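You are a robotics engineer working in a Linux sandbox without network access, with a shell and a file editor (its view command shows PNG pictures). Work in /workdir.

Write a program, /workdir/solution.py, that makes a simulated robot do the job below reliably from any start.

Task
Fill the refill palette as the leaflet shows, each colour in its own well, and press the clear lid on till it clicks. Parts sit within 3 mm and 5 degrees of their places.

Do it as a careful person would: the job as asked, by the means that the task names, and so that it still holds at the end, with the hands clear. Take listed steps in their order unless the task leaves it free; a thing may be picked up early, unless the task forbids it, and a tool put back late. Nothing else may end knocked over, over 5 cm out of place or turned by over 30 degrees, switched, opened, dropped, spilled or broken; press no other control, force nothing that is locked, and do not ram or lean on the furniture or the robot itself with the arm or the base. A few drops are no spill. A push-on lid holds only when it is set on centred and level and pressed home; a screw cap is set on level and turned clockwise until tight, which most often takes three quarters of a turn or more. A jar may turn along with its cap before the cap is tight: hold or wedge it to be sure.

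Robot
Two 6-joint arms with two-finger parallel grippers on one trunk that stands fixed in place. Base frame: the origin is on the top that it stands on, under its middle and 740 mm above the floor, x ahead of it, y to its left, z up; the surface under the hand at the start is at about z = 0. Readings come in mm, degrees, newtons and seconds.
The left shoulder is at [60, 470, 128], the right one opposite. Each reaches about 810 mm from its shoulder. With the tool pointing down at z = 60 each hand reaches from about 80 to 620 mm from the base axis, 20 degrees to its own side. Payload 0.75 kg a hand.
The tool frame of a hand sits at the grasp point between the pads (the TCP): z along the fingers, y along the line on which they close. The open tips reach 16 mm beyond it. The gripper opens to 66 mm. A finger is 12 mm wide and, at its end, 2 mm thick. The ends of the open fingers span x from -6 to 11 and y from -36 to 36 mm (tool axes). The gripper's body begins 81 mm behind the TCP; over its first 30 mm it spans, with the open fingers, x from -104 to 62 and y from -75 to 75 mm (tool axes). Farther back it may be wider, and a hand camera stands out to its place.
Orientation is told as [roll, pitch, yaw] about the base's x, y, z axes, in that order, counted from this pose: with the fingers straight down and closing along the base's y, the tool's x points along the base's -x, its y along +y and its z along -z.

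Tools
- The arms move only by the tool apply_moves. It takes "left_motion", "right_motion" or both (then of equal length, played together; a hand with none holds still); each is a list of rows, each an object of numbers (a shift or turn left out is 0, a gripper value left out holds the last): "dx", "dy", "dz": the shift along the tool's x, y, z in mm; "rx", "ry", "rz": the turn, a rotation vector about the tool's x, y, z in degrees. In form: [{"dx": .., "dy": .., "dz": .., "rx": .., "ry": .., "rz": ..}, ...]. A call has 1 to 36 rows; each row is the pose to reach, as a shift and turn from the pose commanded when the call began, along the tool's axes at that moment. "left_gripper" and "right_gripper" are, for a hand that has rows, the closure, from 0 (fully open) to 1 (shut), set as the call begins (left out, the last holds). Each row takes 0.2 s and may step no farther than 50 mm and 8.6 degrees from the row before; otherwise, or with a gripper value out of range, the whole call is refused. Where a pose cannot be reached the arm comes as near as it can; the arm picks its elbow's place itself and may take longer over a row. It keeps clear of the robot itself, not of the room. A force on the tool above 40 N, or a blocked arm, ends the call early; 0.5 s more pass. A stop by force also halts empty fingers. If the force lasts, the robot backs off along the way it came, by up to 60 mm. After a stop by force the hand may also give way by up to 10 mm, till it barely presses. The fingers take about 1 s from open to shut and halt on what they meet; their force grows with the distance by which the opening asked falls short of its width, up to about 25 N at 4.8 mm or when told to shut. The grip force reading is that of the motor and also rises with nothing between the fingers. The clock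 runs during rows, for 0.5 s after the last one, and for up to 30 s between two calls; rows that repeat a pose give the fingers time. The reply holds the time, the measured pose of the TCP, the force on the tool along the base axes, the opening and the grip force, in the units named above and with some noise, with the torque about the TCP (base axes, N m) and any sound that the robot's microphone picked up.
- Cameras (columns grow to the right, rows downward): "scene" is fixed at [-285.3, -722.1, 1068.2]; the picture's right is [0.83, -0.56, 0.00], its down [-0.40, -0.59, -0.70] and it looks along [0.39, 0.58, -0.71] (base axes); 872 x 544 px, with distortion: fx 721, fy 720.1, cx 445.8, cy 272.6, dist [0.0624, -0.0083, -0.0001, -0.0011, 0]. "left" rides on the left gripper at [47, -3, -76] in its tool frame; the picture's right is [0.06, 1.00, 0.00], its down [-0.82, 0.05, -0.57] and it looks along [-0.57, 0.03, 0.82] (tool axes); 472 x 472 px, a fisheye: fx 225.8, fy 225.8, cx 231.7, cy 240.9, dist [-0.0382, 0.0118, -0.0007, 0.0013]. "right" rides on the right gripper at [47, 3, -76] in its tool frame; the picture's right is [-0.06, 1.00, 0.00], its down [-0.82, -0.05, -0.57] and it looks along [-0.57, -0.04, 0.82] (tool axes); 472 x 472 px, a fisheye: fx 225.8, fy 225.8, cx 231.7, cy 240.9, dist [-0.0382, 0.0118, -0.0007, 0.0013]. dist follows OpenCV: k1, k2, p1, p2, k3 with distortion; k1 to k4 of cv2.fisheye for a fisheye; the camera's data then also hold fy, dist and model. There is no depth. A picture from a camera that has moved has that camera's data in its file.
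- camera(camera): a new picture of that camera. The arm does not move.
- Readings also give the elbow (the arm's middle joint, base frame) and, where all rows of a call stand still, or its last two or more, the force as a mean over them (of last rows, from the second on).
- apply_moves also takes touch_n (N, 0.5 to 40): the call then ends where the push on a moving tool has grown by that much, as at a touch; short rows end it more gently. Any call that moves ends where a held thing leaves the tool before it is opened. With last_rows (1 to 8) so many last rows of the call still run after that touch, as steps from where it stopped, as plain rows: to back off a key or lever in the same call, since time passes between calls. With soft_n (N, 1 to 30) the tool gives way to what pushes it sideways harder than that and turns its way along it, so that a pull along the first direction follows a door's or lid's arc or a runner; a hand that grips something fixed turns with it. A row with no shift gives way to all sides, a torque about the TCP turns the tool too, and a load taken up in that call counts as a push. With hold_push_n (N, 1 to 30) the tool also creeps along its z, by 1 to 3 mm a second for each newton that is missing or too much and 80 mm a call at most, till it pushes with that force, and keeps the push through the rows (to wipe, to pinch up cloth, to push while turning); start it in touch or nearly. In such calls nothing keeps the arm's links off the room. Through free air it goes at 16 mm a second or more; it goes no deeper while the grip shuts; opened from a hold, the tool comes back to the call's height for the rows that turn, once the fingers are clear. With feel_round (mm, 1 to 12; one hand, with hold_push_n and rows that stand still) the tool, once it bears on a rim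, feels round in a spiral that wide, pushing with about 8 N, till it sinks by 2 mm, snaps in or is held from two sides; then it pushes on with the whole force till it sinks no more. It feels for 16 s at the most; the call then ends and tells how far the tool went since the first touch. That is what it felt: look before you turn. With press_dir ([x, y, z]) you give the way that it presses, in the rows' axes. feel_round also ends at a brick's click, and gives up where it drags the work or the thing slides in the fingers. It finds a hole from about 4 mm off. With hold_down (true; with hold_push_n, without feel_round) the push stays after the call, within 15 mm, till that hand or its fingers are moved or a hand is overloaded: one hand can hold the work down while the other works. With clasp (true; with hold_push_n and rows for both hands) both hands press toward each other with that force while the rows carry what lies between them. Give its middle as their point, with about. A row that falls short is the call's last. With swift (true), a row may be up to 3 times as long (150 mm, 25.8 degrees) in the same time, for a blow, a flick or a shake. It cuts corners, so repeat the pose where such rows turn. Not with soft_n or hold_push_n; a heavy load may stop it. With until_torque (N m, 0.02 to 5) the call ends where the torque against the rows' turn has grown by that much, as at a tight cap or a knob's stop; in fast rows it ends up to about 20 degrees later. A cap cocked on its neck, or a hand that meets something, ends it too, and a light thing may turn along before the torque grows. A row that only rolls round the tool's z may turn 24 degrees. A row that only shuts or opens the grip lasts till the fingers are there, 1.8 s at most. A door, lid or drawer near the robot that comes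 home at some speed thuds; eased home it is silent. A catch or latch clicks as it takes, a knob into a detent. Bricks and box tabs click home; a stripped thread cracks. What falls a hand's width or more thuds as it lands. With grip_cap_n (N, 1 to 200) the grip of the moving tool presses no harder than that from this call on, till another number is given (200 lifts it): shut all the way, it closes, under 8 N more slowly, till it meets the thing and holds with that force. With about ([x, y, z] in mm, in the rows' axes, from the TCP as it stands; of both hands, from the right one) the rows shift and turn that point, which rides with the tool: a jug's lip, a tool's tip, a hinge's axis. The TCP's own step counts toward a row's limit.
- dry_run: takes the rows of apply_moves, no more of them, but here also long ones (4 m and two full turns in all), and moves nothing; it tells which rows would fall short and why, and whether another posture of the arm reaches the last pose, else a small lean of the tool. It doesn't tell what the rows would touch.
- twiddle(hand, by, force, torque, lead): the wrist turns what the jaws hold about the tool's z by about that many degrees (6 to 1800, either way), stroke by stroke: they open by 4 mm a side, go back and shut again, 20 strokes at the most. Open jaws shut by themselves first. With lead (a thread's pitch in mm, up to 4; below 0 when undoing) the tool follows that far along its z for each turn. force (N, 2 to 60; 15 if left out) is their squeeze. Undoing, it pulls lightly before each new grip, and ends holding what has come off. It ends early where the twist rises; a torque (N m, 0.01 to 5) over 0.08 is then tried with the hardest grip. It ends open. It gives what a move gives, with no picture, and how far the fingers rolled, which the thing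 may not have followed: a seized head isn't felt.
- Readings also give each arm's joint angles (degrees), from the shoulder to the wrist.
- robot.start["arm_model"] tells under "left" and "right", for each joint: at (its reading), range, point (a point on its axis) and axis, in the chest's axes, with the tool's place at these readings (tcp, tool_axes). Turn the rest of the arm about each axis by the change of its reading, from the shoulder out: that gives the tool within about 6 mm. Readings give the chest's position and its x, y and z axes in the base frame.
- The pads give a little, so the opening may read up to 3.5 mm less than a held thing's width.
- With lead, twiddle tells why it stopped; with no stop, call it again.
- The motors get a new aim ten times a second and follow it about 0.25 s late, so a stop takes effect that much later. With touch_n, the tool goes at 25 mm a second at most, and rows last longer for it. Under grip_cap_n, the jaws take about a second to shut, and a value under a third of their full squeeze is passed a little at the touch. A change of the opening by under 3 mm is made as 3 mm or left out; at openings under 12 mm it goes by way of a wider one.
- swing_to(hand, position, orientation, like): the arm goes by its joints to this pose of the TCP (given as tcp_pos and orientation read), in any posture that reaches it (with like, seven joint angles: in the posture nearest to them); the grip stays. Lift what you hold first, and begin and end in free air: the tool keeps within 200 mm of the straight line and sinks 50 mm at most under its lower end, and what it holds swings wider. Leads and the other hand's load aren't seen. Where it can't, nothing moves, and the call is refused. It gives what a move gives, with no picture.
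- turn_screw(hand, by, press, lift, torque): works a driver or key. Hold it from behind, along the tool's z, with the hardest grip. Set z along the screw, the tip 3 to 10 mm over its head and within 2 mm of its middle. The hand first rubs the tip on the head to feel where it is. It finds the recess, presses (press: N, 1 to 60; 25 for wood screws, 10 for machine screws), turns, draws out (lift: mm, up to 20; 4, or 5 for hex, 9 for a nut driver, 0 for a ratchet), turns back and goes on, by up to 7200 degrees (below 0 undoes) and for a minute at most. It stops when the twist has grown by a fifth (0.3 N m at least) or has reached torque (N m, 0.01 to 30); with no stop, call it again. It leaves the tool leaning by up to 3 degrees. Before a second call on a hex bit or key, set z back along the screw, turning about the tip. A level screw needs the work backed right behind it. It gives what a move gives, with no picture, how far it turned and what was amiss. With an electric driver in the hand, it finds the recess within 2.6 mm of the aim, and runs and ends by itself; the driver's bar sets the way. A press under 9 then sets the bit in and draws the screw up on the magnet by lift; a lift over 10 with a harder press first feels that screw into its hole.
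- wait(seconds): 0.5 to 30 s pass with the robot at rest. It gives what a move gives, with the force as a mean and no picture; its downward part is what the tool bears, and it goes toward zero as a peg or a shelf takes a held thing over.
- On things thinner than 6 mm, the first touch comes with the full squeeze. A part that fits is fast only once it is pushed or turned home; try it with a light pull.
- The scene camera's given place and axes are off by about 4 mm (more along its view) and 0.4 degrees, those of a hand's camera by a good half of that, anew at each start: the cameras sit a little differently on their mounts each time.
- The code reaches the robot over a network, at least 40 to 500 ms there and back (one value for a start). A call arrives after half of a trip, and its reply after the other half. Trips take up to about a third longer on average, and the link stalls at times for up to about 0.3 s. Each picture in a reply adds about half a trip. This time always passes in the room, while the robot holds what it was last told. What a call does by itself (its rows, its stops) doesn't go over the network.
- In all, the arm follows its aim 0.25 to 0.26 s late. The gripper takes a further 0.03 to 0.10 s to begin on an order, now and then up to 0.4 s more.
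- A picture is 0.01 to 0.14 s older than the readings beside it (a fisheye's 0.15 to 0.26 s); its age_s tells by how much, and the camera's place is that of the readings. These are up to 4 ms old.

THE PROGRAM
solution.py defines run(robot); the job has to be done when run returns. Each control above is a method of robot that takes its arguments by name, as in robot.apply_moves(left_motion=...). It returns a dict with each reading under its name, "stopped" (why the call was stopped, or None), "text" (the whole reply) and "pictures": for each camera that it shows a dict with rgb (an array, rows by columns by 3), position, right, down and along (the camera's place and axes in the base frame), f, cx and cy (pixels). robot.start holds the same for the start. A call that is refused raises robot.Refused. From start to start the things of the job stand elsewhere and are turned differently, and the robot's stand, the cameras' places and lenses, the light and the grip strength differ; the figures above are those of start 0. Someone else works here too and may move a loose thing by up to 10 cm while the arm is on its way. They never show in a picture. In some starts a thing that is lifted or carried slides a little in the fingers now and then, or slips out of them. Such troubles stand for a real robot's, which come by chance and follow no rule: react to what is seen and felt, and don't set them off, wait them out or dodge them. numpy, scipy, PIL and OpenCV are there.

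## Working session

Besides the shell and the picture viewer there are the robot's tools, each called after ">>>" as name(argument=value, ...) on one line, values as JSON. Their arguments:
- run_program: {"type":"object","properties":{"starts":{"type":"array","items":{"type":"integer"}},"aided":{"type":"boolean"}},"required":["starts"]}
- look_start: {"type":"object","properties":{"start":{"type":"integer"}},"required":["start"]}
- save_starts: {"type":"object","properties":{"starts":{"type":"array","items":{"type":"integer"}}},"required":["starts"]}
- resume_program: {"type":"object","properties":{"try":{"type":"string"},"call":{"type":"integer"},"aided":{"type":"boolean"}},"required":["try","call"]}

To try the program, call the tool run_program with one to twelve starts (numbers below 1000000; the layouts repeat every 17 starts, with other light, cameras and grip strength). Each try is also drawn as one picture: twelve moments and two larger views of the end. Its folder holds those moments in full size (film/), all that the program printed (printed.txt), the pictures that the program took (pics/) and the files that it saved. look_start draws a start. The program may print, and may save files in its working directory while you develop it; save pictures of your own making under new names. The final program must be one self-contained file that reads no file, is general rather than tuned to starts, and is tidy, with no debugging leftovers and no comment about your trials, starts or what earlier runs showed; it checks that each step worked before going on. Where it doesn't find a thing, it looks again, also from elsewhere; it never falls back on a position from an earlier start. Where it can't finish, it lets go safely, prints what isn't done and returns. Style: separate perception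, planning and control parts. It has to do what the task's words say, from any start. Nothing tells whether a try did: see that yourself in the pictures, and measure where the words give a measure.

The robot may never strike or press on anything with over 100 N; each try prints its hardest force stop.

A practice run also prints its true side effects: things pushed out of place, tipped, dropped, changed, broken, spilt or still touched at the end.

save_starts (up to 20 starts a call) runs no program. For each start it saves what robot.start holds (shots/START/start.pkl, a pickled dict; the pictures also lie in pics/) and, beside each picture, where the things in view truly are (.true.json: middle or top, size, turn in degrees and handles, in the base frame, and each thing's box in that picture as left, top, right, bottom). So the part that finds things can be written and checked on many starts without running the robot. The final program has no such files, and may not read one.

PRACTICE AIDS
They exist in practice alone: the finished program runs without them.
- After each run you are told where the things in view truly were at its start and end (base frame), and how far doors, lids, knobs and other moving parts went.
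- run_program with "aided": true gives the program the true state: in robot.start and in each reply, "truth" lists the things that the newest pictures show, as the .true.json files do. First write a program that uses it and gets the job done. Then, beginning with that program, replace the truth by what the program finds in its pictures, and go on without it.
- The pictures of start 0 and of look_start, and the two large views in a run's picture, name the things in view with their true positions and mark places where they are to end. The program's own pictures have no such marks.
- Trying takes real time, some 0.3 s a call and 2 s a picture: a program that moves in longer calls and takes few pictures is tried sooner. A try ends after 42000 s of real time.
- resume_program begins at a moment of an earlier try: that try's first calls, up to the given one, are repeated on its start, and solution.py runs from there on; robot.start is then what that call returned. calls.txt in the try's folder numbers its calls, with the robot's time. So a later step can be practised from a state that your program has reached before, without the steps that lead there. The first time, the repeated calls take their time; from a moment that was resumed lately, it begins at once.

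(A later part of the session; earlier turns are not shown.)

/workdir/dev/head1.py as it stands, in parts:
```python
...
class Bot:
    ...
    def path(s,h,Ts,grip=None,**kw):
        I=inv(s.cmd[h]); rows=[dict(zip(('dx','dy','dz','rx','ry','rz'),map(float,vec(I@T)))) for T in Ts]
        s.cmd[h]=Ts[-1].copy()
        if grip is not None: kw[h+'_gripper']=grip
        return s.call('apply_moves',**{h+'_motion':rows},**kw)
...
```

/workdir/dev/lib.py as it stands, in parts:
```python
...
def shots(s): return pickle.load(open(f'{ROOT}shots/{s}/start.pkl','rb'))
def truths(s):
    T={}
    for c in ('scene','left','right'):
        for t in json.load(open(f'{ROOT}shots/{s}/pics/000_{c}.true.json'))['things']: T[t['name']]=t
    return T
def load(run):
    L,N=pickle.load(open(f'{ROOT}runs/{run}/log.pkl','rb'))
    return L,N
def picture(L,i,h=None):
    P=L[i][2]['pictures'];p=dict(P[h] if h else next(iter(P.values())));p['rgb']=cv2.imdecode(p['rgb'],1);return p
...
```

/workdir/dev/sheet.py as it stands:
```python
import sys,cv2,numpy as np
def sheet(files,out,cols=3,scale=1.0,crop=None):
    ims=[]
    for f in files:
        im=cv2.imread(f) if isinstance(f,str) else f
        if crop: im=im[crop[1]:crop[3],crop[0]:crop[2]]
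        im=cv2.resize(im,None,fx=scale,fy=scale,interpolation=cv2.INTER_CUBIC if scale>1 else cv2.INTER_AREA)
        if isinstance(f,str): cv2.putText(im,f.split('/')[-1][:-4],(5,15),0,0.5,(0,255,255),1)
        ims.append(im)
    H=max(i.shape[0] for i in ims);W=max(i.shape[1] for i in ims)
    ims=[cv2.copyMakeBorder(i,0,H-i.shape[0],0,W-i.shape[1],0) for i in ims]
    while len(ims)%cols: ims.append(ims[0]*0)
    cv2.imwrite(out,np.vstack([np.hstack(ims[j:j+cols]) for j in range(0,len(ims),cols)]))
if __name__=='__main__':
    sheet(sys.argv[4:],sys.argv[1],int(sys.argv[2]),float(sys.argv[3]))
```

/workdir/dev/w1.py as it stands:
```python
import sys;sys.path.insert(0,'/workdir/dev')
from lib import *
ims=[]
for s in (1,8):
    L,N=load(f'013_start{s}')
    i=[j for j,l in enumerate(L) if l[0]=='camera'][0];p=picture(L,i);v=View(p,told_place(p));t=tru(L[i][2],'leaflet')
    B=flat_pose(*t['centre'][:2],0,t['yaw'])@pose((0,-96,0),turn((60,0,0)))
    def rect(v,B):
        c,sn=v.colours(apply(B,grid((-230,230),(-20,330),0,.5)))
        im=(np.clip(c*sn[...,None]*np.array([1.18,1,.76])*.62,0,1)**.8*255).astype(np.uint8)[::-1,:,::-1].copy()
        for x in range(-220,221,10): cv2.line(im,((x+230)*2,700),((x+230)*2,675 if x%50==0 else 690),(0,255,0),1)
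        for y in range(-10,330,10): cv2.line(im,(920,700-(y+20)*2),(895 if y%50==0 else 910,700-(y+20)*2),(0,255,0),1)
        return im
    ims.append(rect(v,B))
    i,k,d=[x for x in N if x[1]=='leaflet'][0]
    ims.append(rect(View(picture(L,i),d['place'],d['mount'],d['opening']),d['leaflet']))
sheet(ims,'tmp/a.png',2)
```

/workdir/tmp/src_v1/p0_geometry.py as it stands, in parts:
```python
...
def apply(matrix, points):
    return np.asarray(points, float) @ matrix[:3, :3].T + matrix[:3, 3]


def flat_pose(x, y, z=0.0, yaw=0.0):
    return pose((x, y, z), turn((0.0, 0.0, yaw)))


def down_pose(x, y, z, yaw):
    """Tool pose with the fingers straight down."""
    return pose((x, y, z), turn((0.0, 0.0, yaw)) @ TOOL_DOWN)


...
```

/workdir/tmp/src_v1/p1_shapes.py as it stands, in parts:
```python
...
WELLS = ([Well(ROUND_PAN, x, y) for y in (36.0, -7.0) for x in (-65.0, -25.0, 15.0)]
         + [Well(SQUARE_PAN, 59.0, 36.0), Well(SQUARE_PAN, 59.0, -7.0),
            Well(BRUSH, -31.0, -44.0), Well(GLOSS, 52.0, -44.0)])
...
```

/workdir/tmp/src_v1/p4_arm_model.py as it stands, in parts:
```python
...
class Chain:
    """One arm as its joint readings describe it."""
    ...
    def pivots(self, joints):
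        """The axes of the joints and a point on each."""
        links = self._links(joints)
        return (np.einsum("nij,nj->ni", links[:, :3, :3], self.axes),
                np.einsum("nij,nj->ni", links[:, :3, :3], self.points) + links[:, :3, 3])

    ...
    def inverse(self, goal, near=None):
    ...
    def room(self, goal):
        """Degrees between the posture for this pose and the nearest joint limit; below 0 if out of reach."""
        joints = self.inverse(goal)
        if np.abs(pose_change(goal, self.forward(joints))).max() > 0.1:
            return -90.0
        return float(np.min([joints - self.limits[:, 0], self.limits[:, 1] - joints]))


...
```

View /workdir/tmp/a.png

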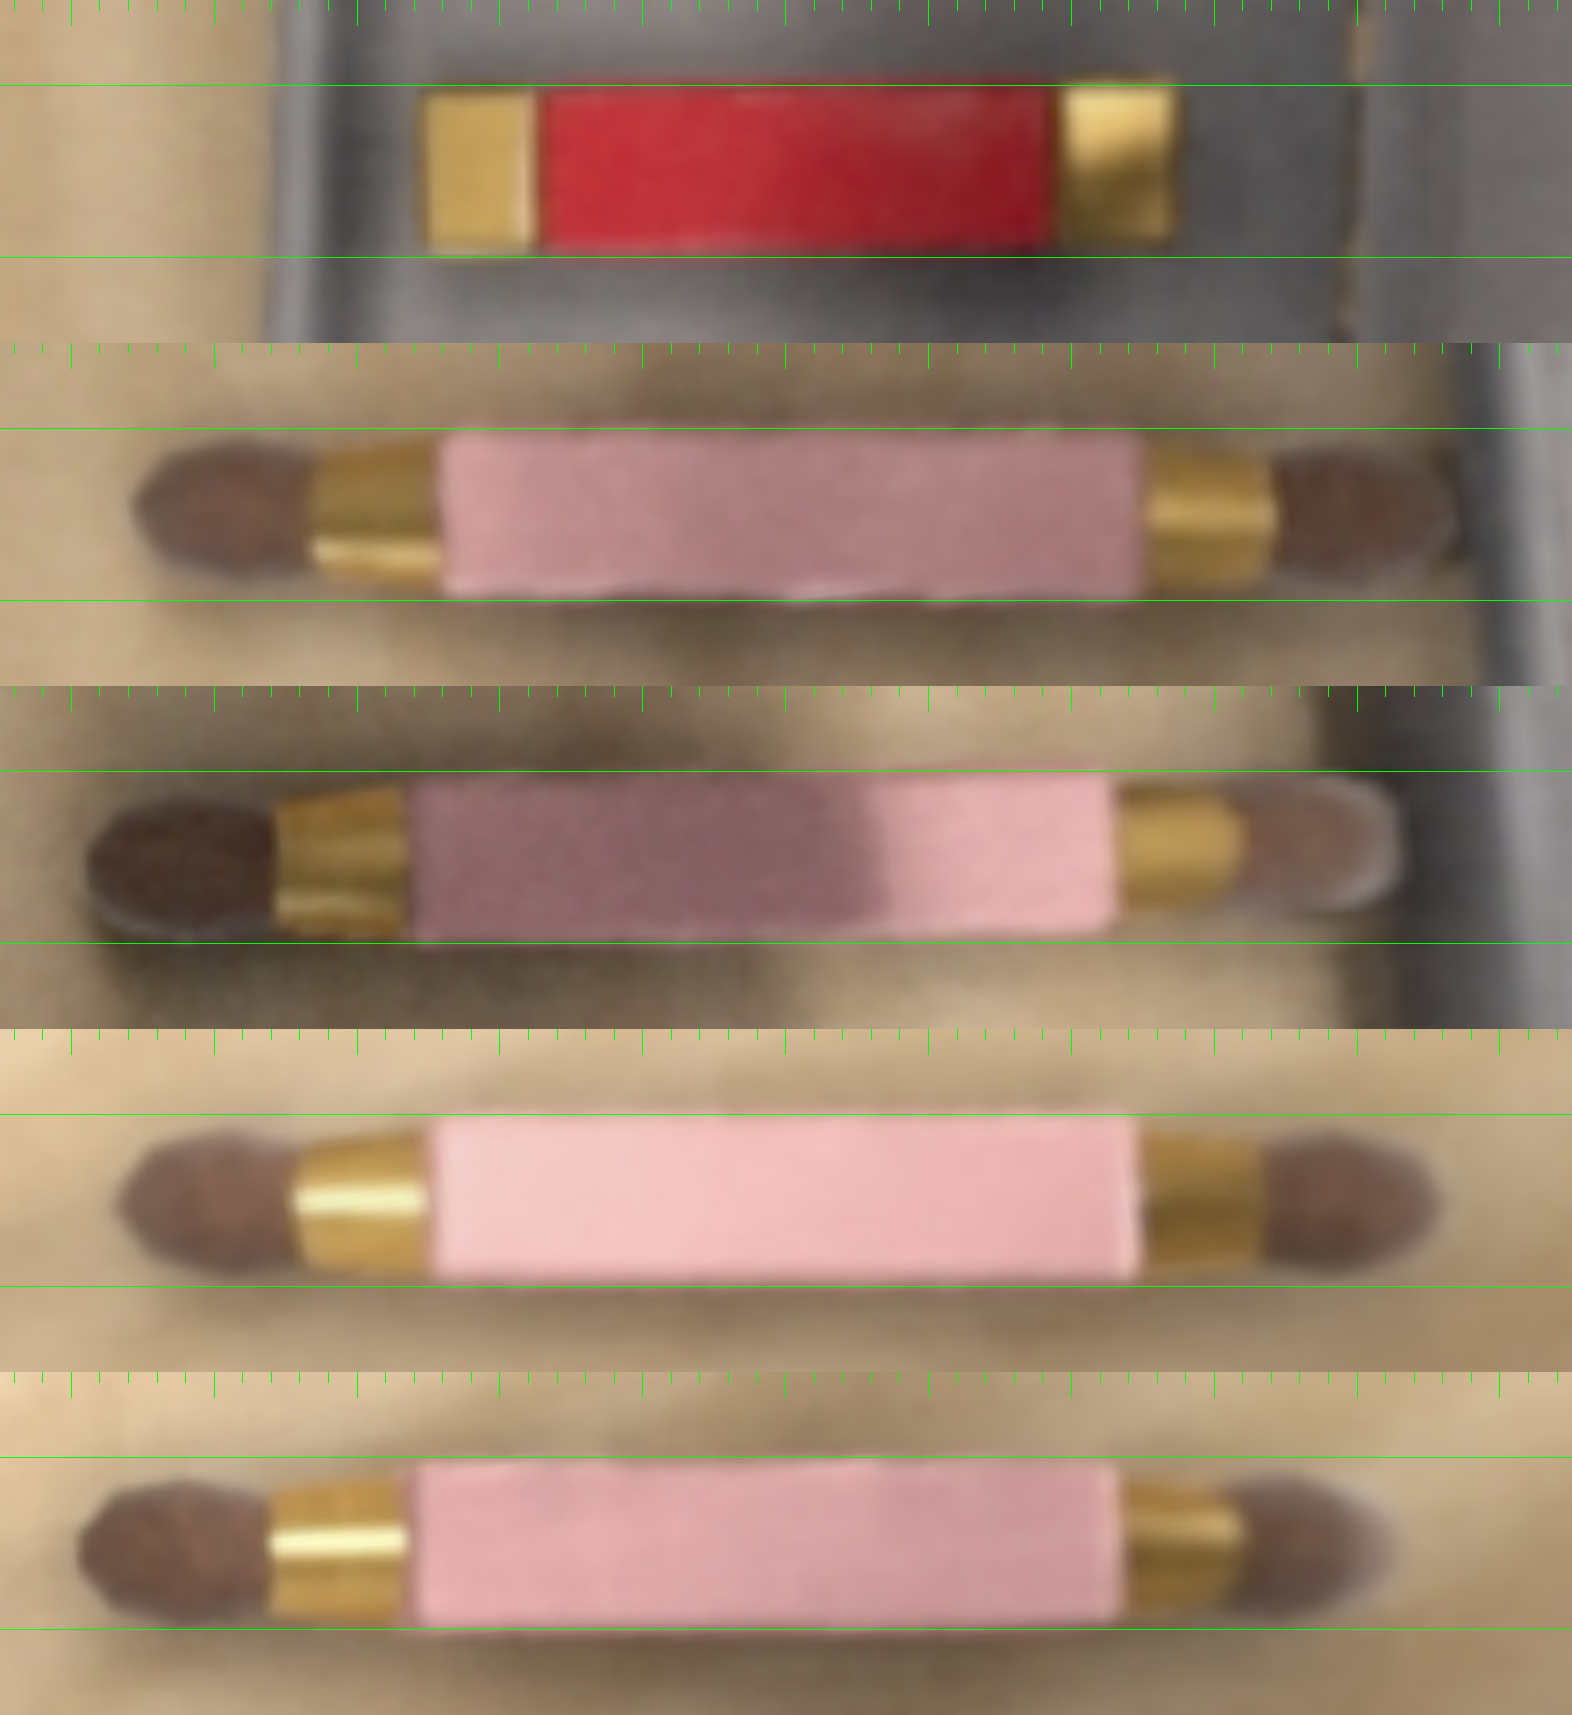

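```bash
cd /workdir && sed -i "s/t=tru(L\[i\]\[2\],'leaflet')/t=truths(s)['palette leaflet']/" dev/w1.py && sed -i "s/d\['opening'\]),d\['leaflet'\]))/d['opening']),d['leaflet']@invert(flat_pose(512,60,0,-90)@pose((0,-96,0),turn((60,0,0))))@B))/" dev/w1.py && python3 dev/w1.py && echo ok
```

```text
ok
```

View /workdir/tmp/a.png

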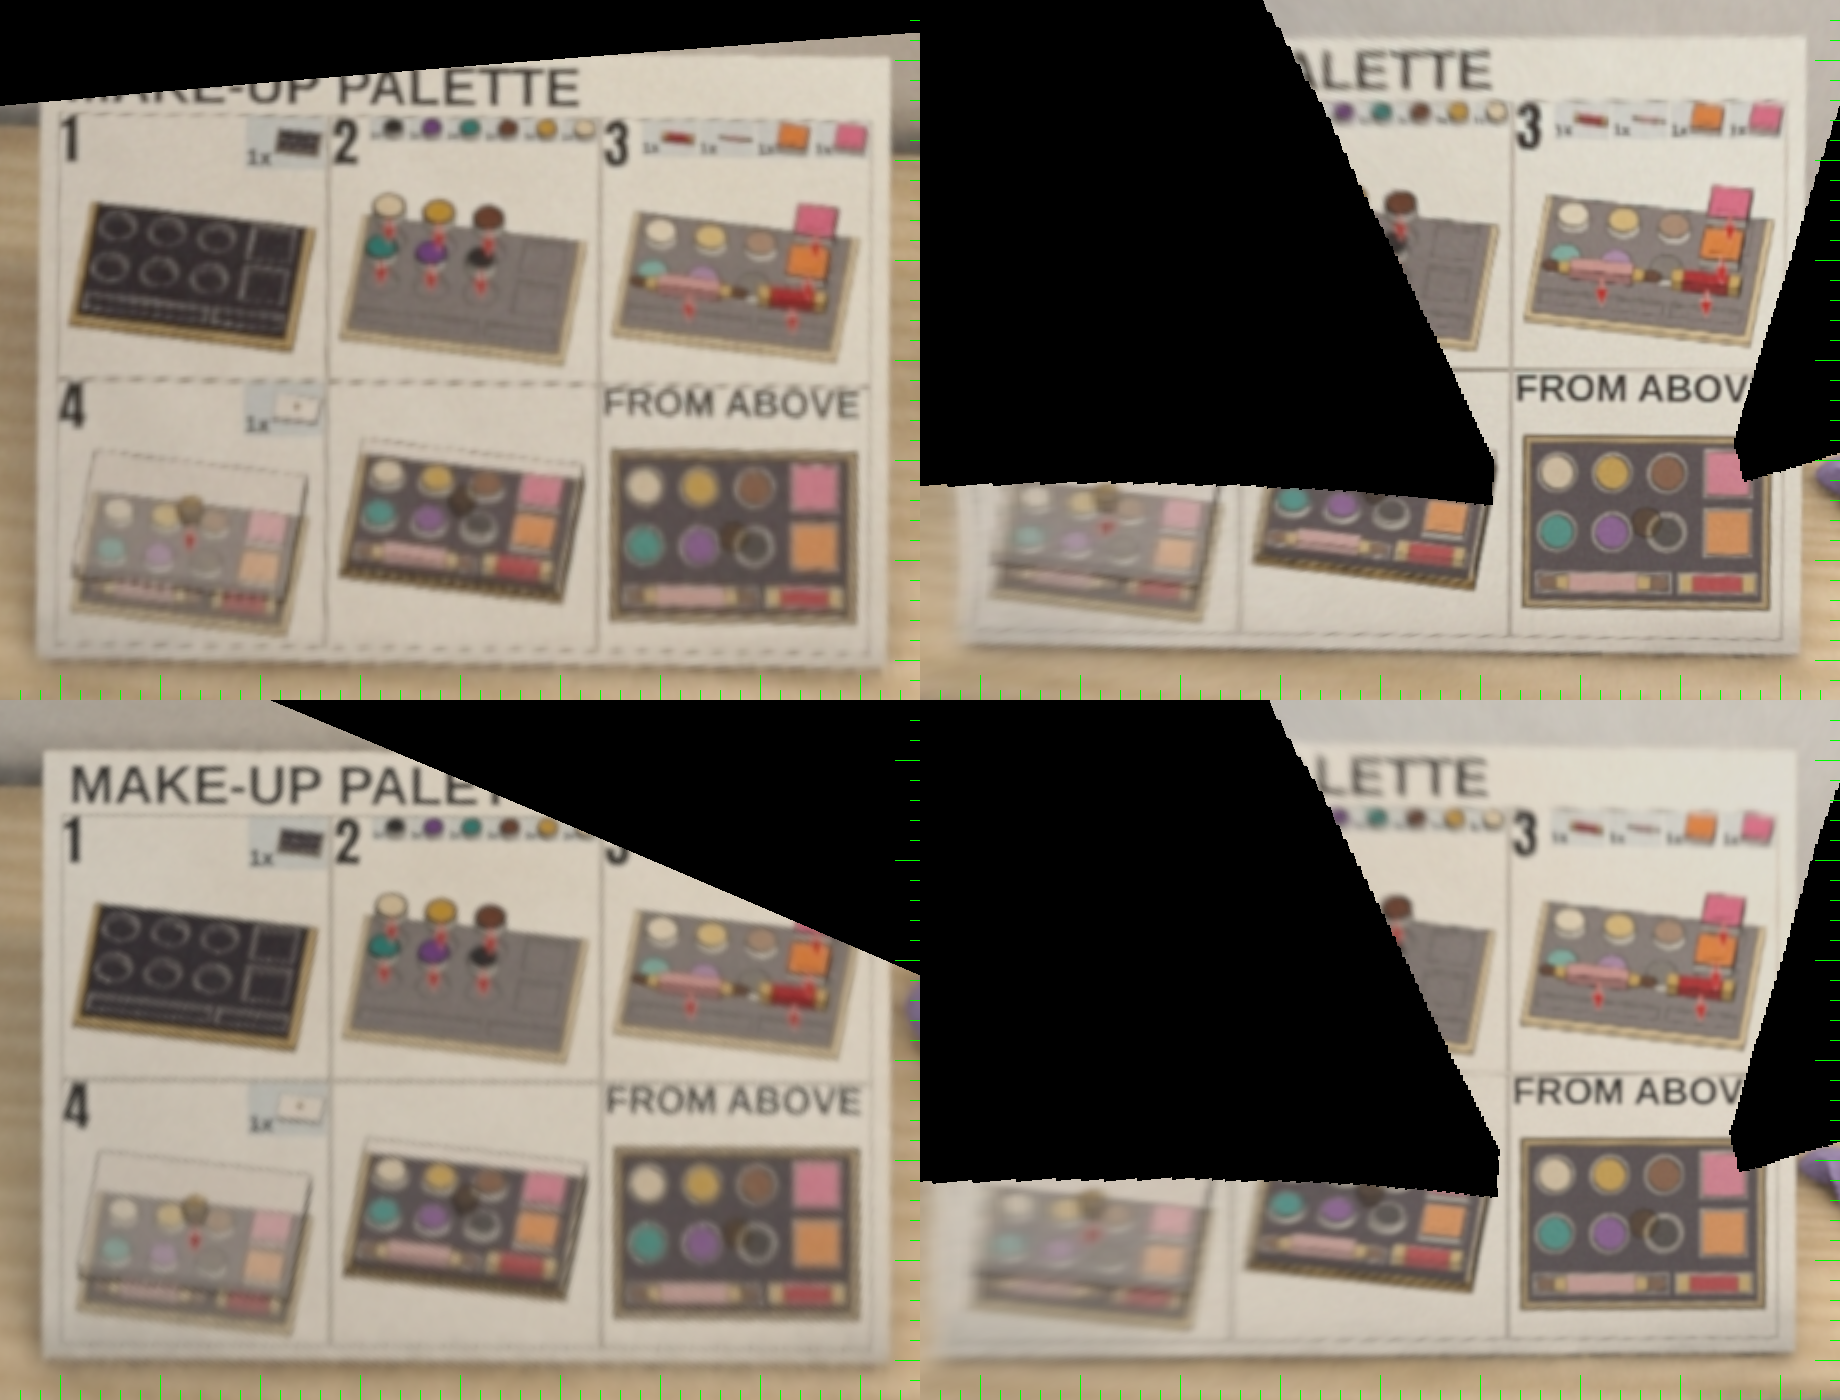

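```bash
cd /workdir && cat > dev/w2.py <<'E'
import sys;sys.path.insert(0,'/workdir/dev')
from lib import *
ORDER=['cream','gold','brown','teal','purple','black','pink','orange','brush','gloss']
for s in range(17):
    st=shots(s);T=truths(s);t=T['refill palette'];P=flat_pose(*t['centre'][:2],0,t['yaw'])
    C={h:Chain(st,h) for h in('left','right')};sh={h:C[h].points[0][:2] for h in C}
    out=[]
    for w,n in zip(WELLS,ORDER):
        p=apply(P,(w.x,w.y,0));h='right' if n in('brush','gloss') else 'left'
        q=[v for k,v in T.items() if n in k]
        out.append('%d/%d'%(np.linalg.norm(q[0]['centre'][:2]-sh[h]) if q else 0,np.linalg.norm(p[:2]-sh[h])))
    l=T.get('clear palette lid',{});lf=T.get('palette leaflet',{})
    print(s,t['centre'][:2],t['yaw'],' '.join(out),'lidR %d L %d'%(np.linalg.norm(P[:2,3]-sh['right']),np.linalg.norm(P[:2,3]-sh['left'])),l.get('centre',[0,0])[:2],lf.get('centre',[0,0])[:2],np.round(st['pictures']['scene']['position']))
c=C['right'];print(c.limits)
for r in (100,130,160,200,500,540,560,580,600,610,620,630):
    print(r,[ (round(c.room(down_pose(60+r*.5,-470+r*.866,z,60))),c.inverse(down_pose(60+r*.5,-470+r*.866,z,60))[[1,2,4]].round()) for z in (30,60,90)])
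E
python3 dev/w2.py
```

```text
0 [299.0, -2.0] -6.0 303/465 340/485 250/508 251/503 203/522 275/543 360/535 317/568 367/473 253/506 lidR 525 L 529 [314.0, -208.0] [515.0, 60.0] [-285. -722. 1068.]
1 [252.0, 33.0] -76.0 279/421 337/460 257/499 156/412 208/451 277/491 362/542 323/534 314/541 285/470 lidR 538 L 477 [310.0, -210.0] [520.0, 62.0] [ -90.   40. 1040.]
2 [256.0, 63.0] -152.0 185/489 340/487 250/488 271/446 203/444 275/445 360/493 317/451 402/620 356/562 lidR 567 L 451 [310.0, -210.0] [514.0, 115.0] [-208.   80. 1391.]
3 [301.0, 34.0] 78.0 299/528 340/495 249/463 217/553 203/521 275/491 360/430 317/460 291/541 214/620 lidR 558 L 498 [315.0, -236.0] [0, 0] [ -32.  -81. 1116.]
4 [246.0, 44.0] -72.0 236/405 340/445 249/484 281/399 203/439 275/479 360/527 317/523 290/546 253/478 lidR 546 L 464 [316.0, -210.0] [0, 0] [-108.  -45. 1095.]
5 [303.0, 16.0] 10.0 228/463 340/473 250/486 296/505 203/514 275/526 360/503 317/542 356/489 269/543 lidR 543 L 515 [310.0, -210.0] [517.0, 69.0] [ -10.  160. 1072.]
6 [294.0, 65.0] -93.0 137/437 340/468 249/500 245/410 203/442 274/476 360/536 317/514 395/599 242/520 lidR 584 L 467 [310.0, -218.0] [0, 0] [ -35.  -17. 1138.]
7 [252.0, 48.0] -109.0 149/446 343/472 251/499 258/413 205/440 276/470 362/531 318/503 336/584 277/501 lidR 552 L 463 [310.0, -210.0] [512.0, 76.0] [-245.   16. 1327.]
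8 [287.0, 23.0] -87.0 170/460 340/494 249/530 268/439 203/475 274/512 360/569 317/553 290/552 421/476 lidR 542 L 501 [315.0, -220.0] [515.0, 60.0] [   5.  125. 1058.]
9 [322.0, 46.0] -94.0 290/471 344/500 262/531 212/442 213/474 284/506 368/567 329/543 320/592 250/514 lidR 578 L 498 [310.0, -210.0] [515.0, 60.0] [-216. -114. 1354.]
10 [246.0, 46.0] -33.0 216/388 340/422 249/457 266/414 203/446 274/479 360/496 316/516 373/514 261/495 lidR 548 L 462 [320.0, -203.0] [0, 0] [-143.  154. 1131.]
11 [279.0, 51.0] 78.0 213/504 340/471 250/438 328/528 203/496 275/465 360/404 317/433 386/545 270/625 lidR 565 L 472 [310.0, -210.0] [0, 0] [ -76. -148. 1114.]
12 [260.0, 46.0] 83.0 290/508 345/472 258/437 257/528 211/493 282/460 367/399 325/424 346/536 281/615 lidR 553 L 468 [310.0, -210.0] [514.0, 66.0] [-185.  138. 1388.]
13 [242.0, 88.0] 174.0 270/489 304/466 231/447 176/454 180/430 249/409 331/428 297/389 366/636 368/622 lidR 586 L 423 [310.0, -160.0] [517.0, 121.0] [-81. -69. 973.]
14 [292.0, 27.0] -92.0 190/465 340/498 250/531 251/441 203/475 275/509 360/569 317/549 288/562 355/483 lidR 548 L 500 [318.0, -209.0] [515.0, 60.0] [-140. -264. 1306.]
15 [248.0, 39.0] -78.0 210/416 340/454 249/492 305/404 203/444 274/483 360/535 316/526 256/548 247/475 lidR 542 L 469 [314.0, -216.0] [0, 0] [ -46.   97. 1145.]
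16 [278.0, 50.0] -96.0 236/443 340/474 250/506 305/416 203/448 275/482 360/542 317/520 336/583 395/502 lidR 563 L 473 [310.0, -210.0] [511.0, 46.0] [-117.  -66.  976.]
[[-175.  175.]
 [-104.   70.]
 [   2.  178.]
 [-175.  175.]
 [-105.  126.]
 [-175.  175.]]
100 [(14, array([-41., 164.,  57.])), (18, array([-46., 160.,  67.])), (23, array([-50., 155.,  75.]))]
130 [(18, array([-31., 160.,  52.])), (22, array([-37., 156.,  61.])), (27, array([-41., 151.,  70.]))]
160 [(23, array([-24., 155.,  49.])), (27, array([-29., 151.,  58.])), (31, array([-33., 147.,  66.]))]
200 [(30, array([-15., 148.,  47.])), (33, array([-20., 145.,  55.])), (37, array([-24., 141.,  63.]))]
500 [(35, array([35., 77., 69.])), (37, array([33., 74., 73.])), (39, array([31., 71., 78.]))]
540 [(27, array([43., 61., 76.])), (28, array([42., 58., 80.])), (29, array([41., 54., 85.]))]
560 [(21, array([49., 51., 80.])), (23, array([47., 48., 85.])), (23, array([47., 43., 90.]))]
580 [(15, array([55., 38., 86.])), (15, array([55., 33., 92.])), (13, array([57., 24., 99.]))]
600 [(-90, array([68., 13., 99.])), (-90, array([55., 34., 91.])), (-90, array([55., 28., 97.]))]
610 [(-90, array([ 81., -13., 112.])), (-90, array([56., 32., 92.])), (-90, array([58., 24., 98.]))]
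620 [(-90, array([58., 35., 87.])), (-90, array([58., 29., 93.])), (-90, array([ 60.,  21., 100.]))]
630 [(-90, array([59., 33., 88.])), (-90, array([60., 26., 94.])), (-90, array([ 61.,  18., 101.]))]
```

```bash
cd /workdir && cat > dev/w3.py <<'E'
import sys;sys.path.insert(0,'/workdir/dev')
from lib import *
ims=[]
for r in ('013_start1','013_start5','013_start12','012_start7'):
    L,N=load(r)
    i=[j for j,l in enumerate(L) if l[0]=='camera'][0];p=picture(L,i);ims.append(p['rgb'][...,::-1].copy())
sheet(ims,'tmp/a.png',2)
c=Chain(shots(0),'right');q=c.inverse(down_pose(300,-200,60,0));print(c.pivots(q)[1].round())
E
python3 dev/w3.py
```

```text
[[  60. -470.   80.]
 [  60. -470.  128.]
 [ 130. -392.  415.]
 [ 243. -264.  312.]
 [ 300. -200.  260.]
 [ 300. -200.  155.]]
```

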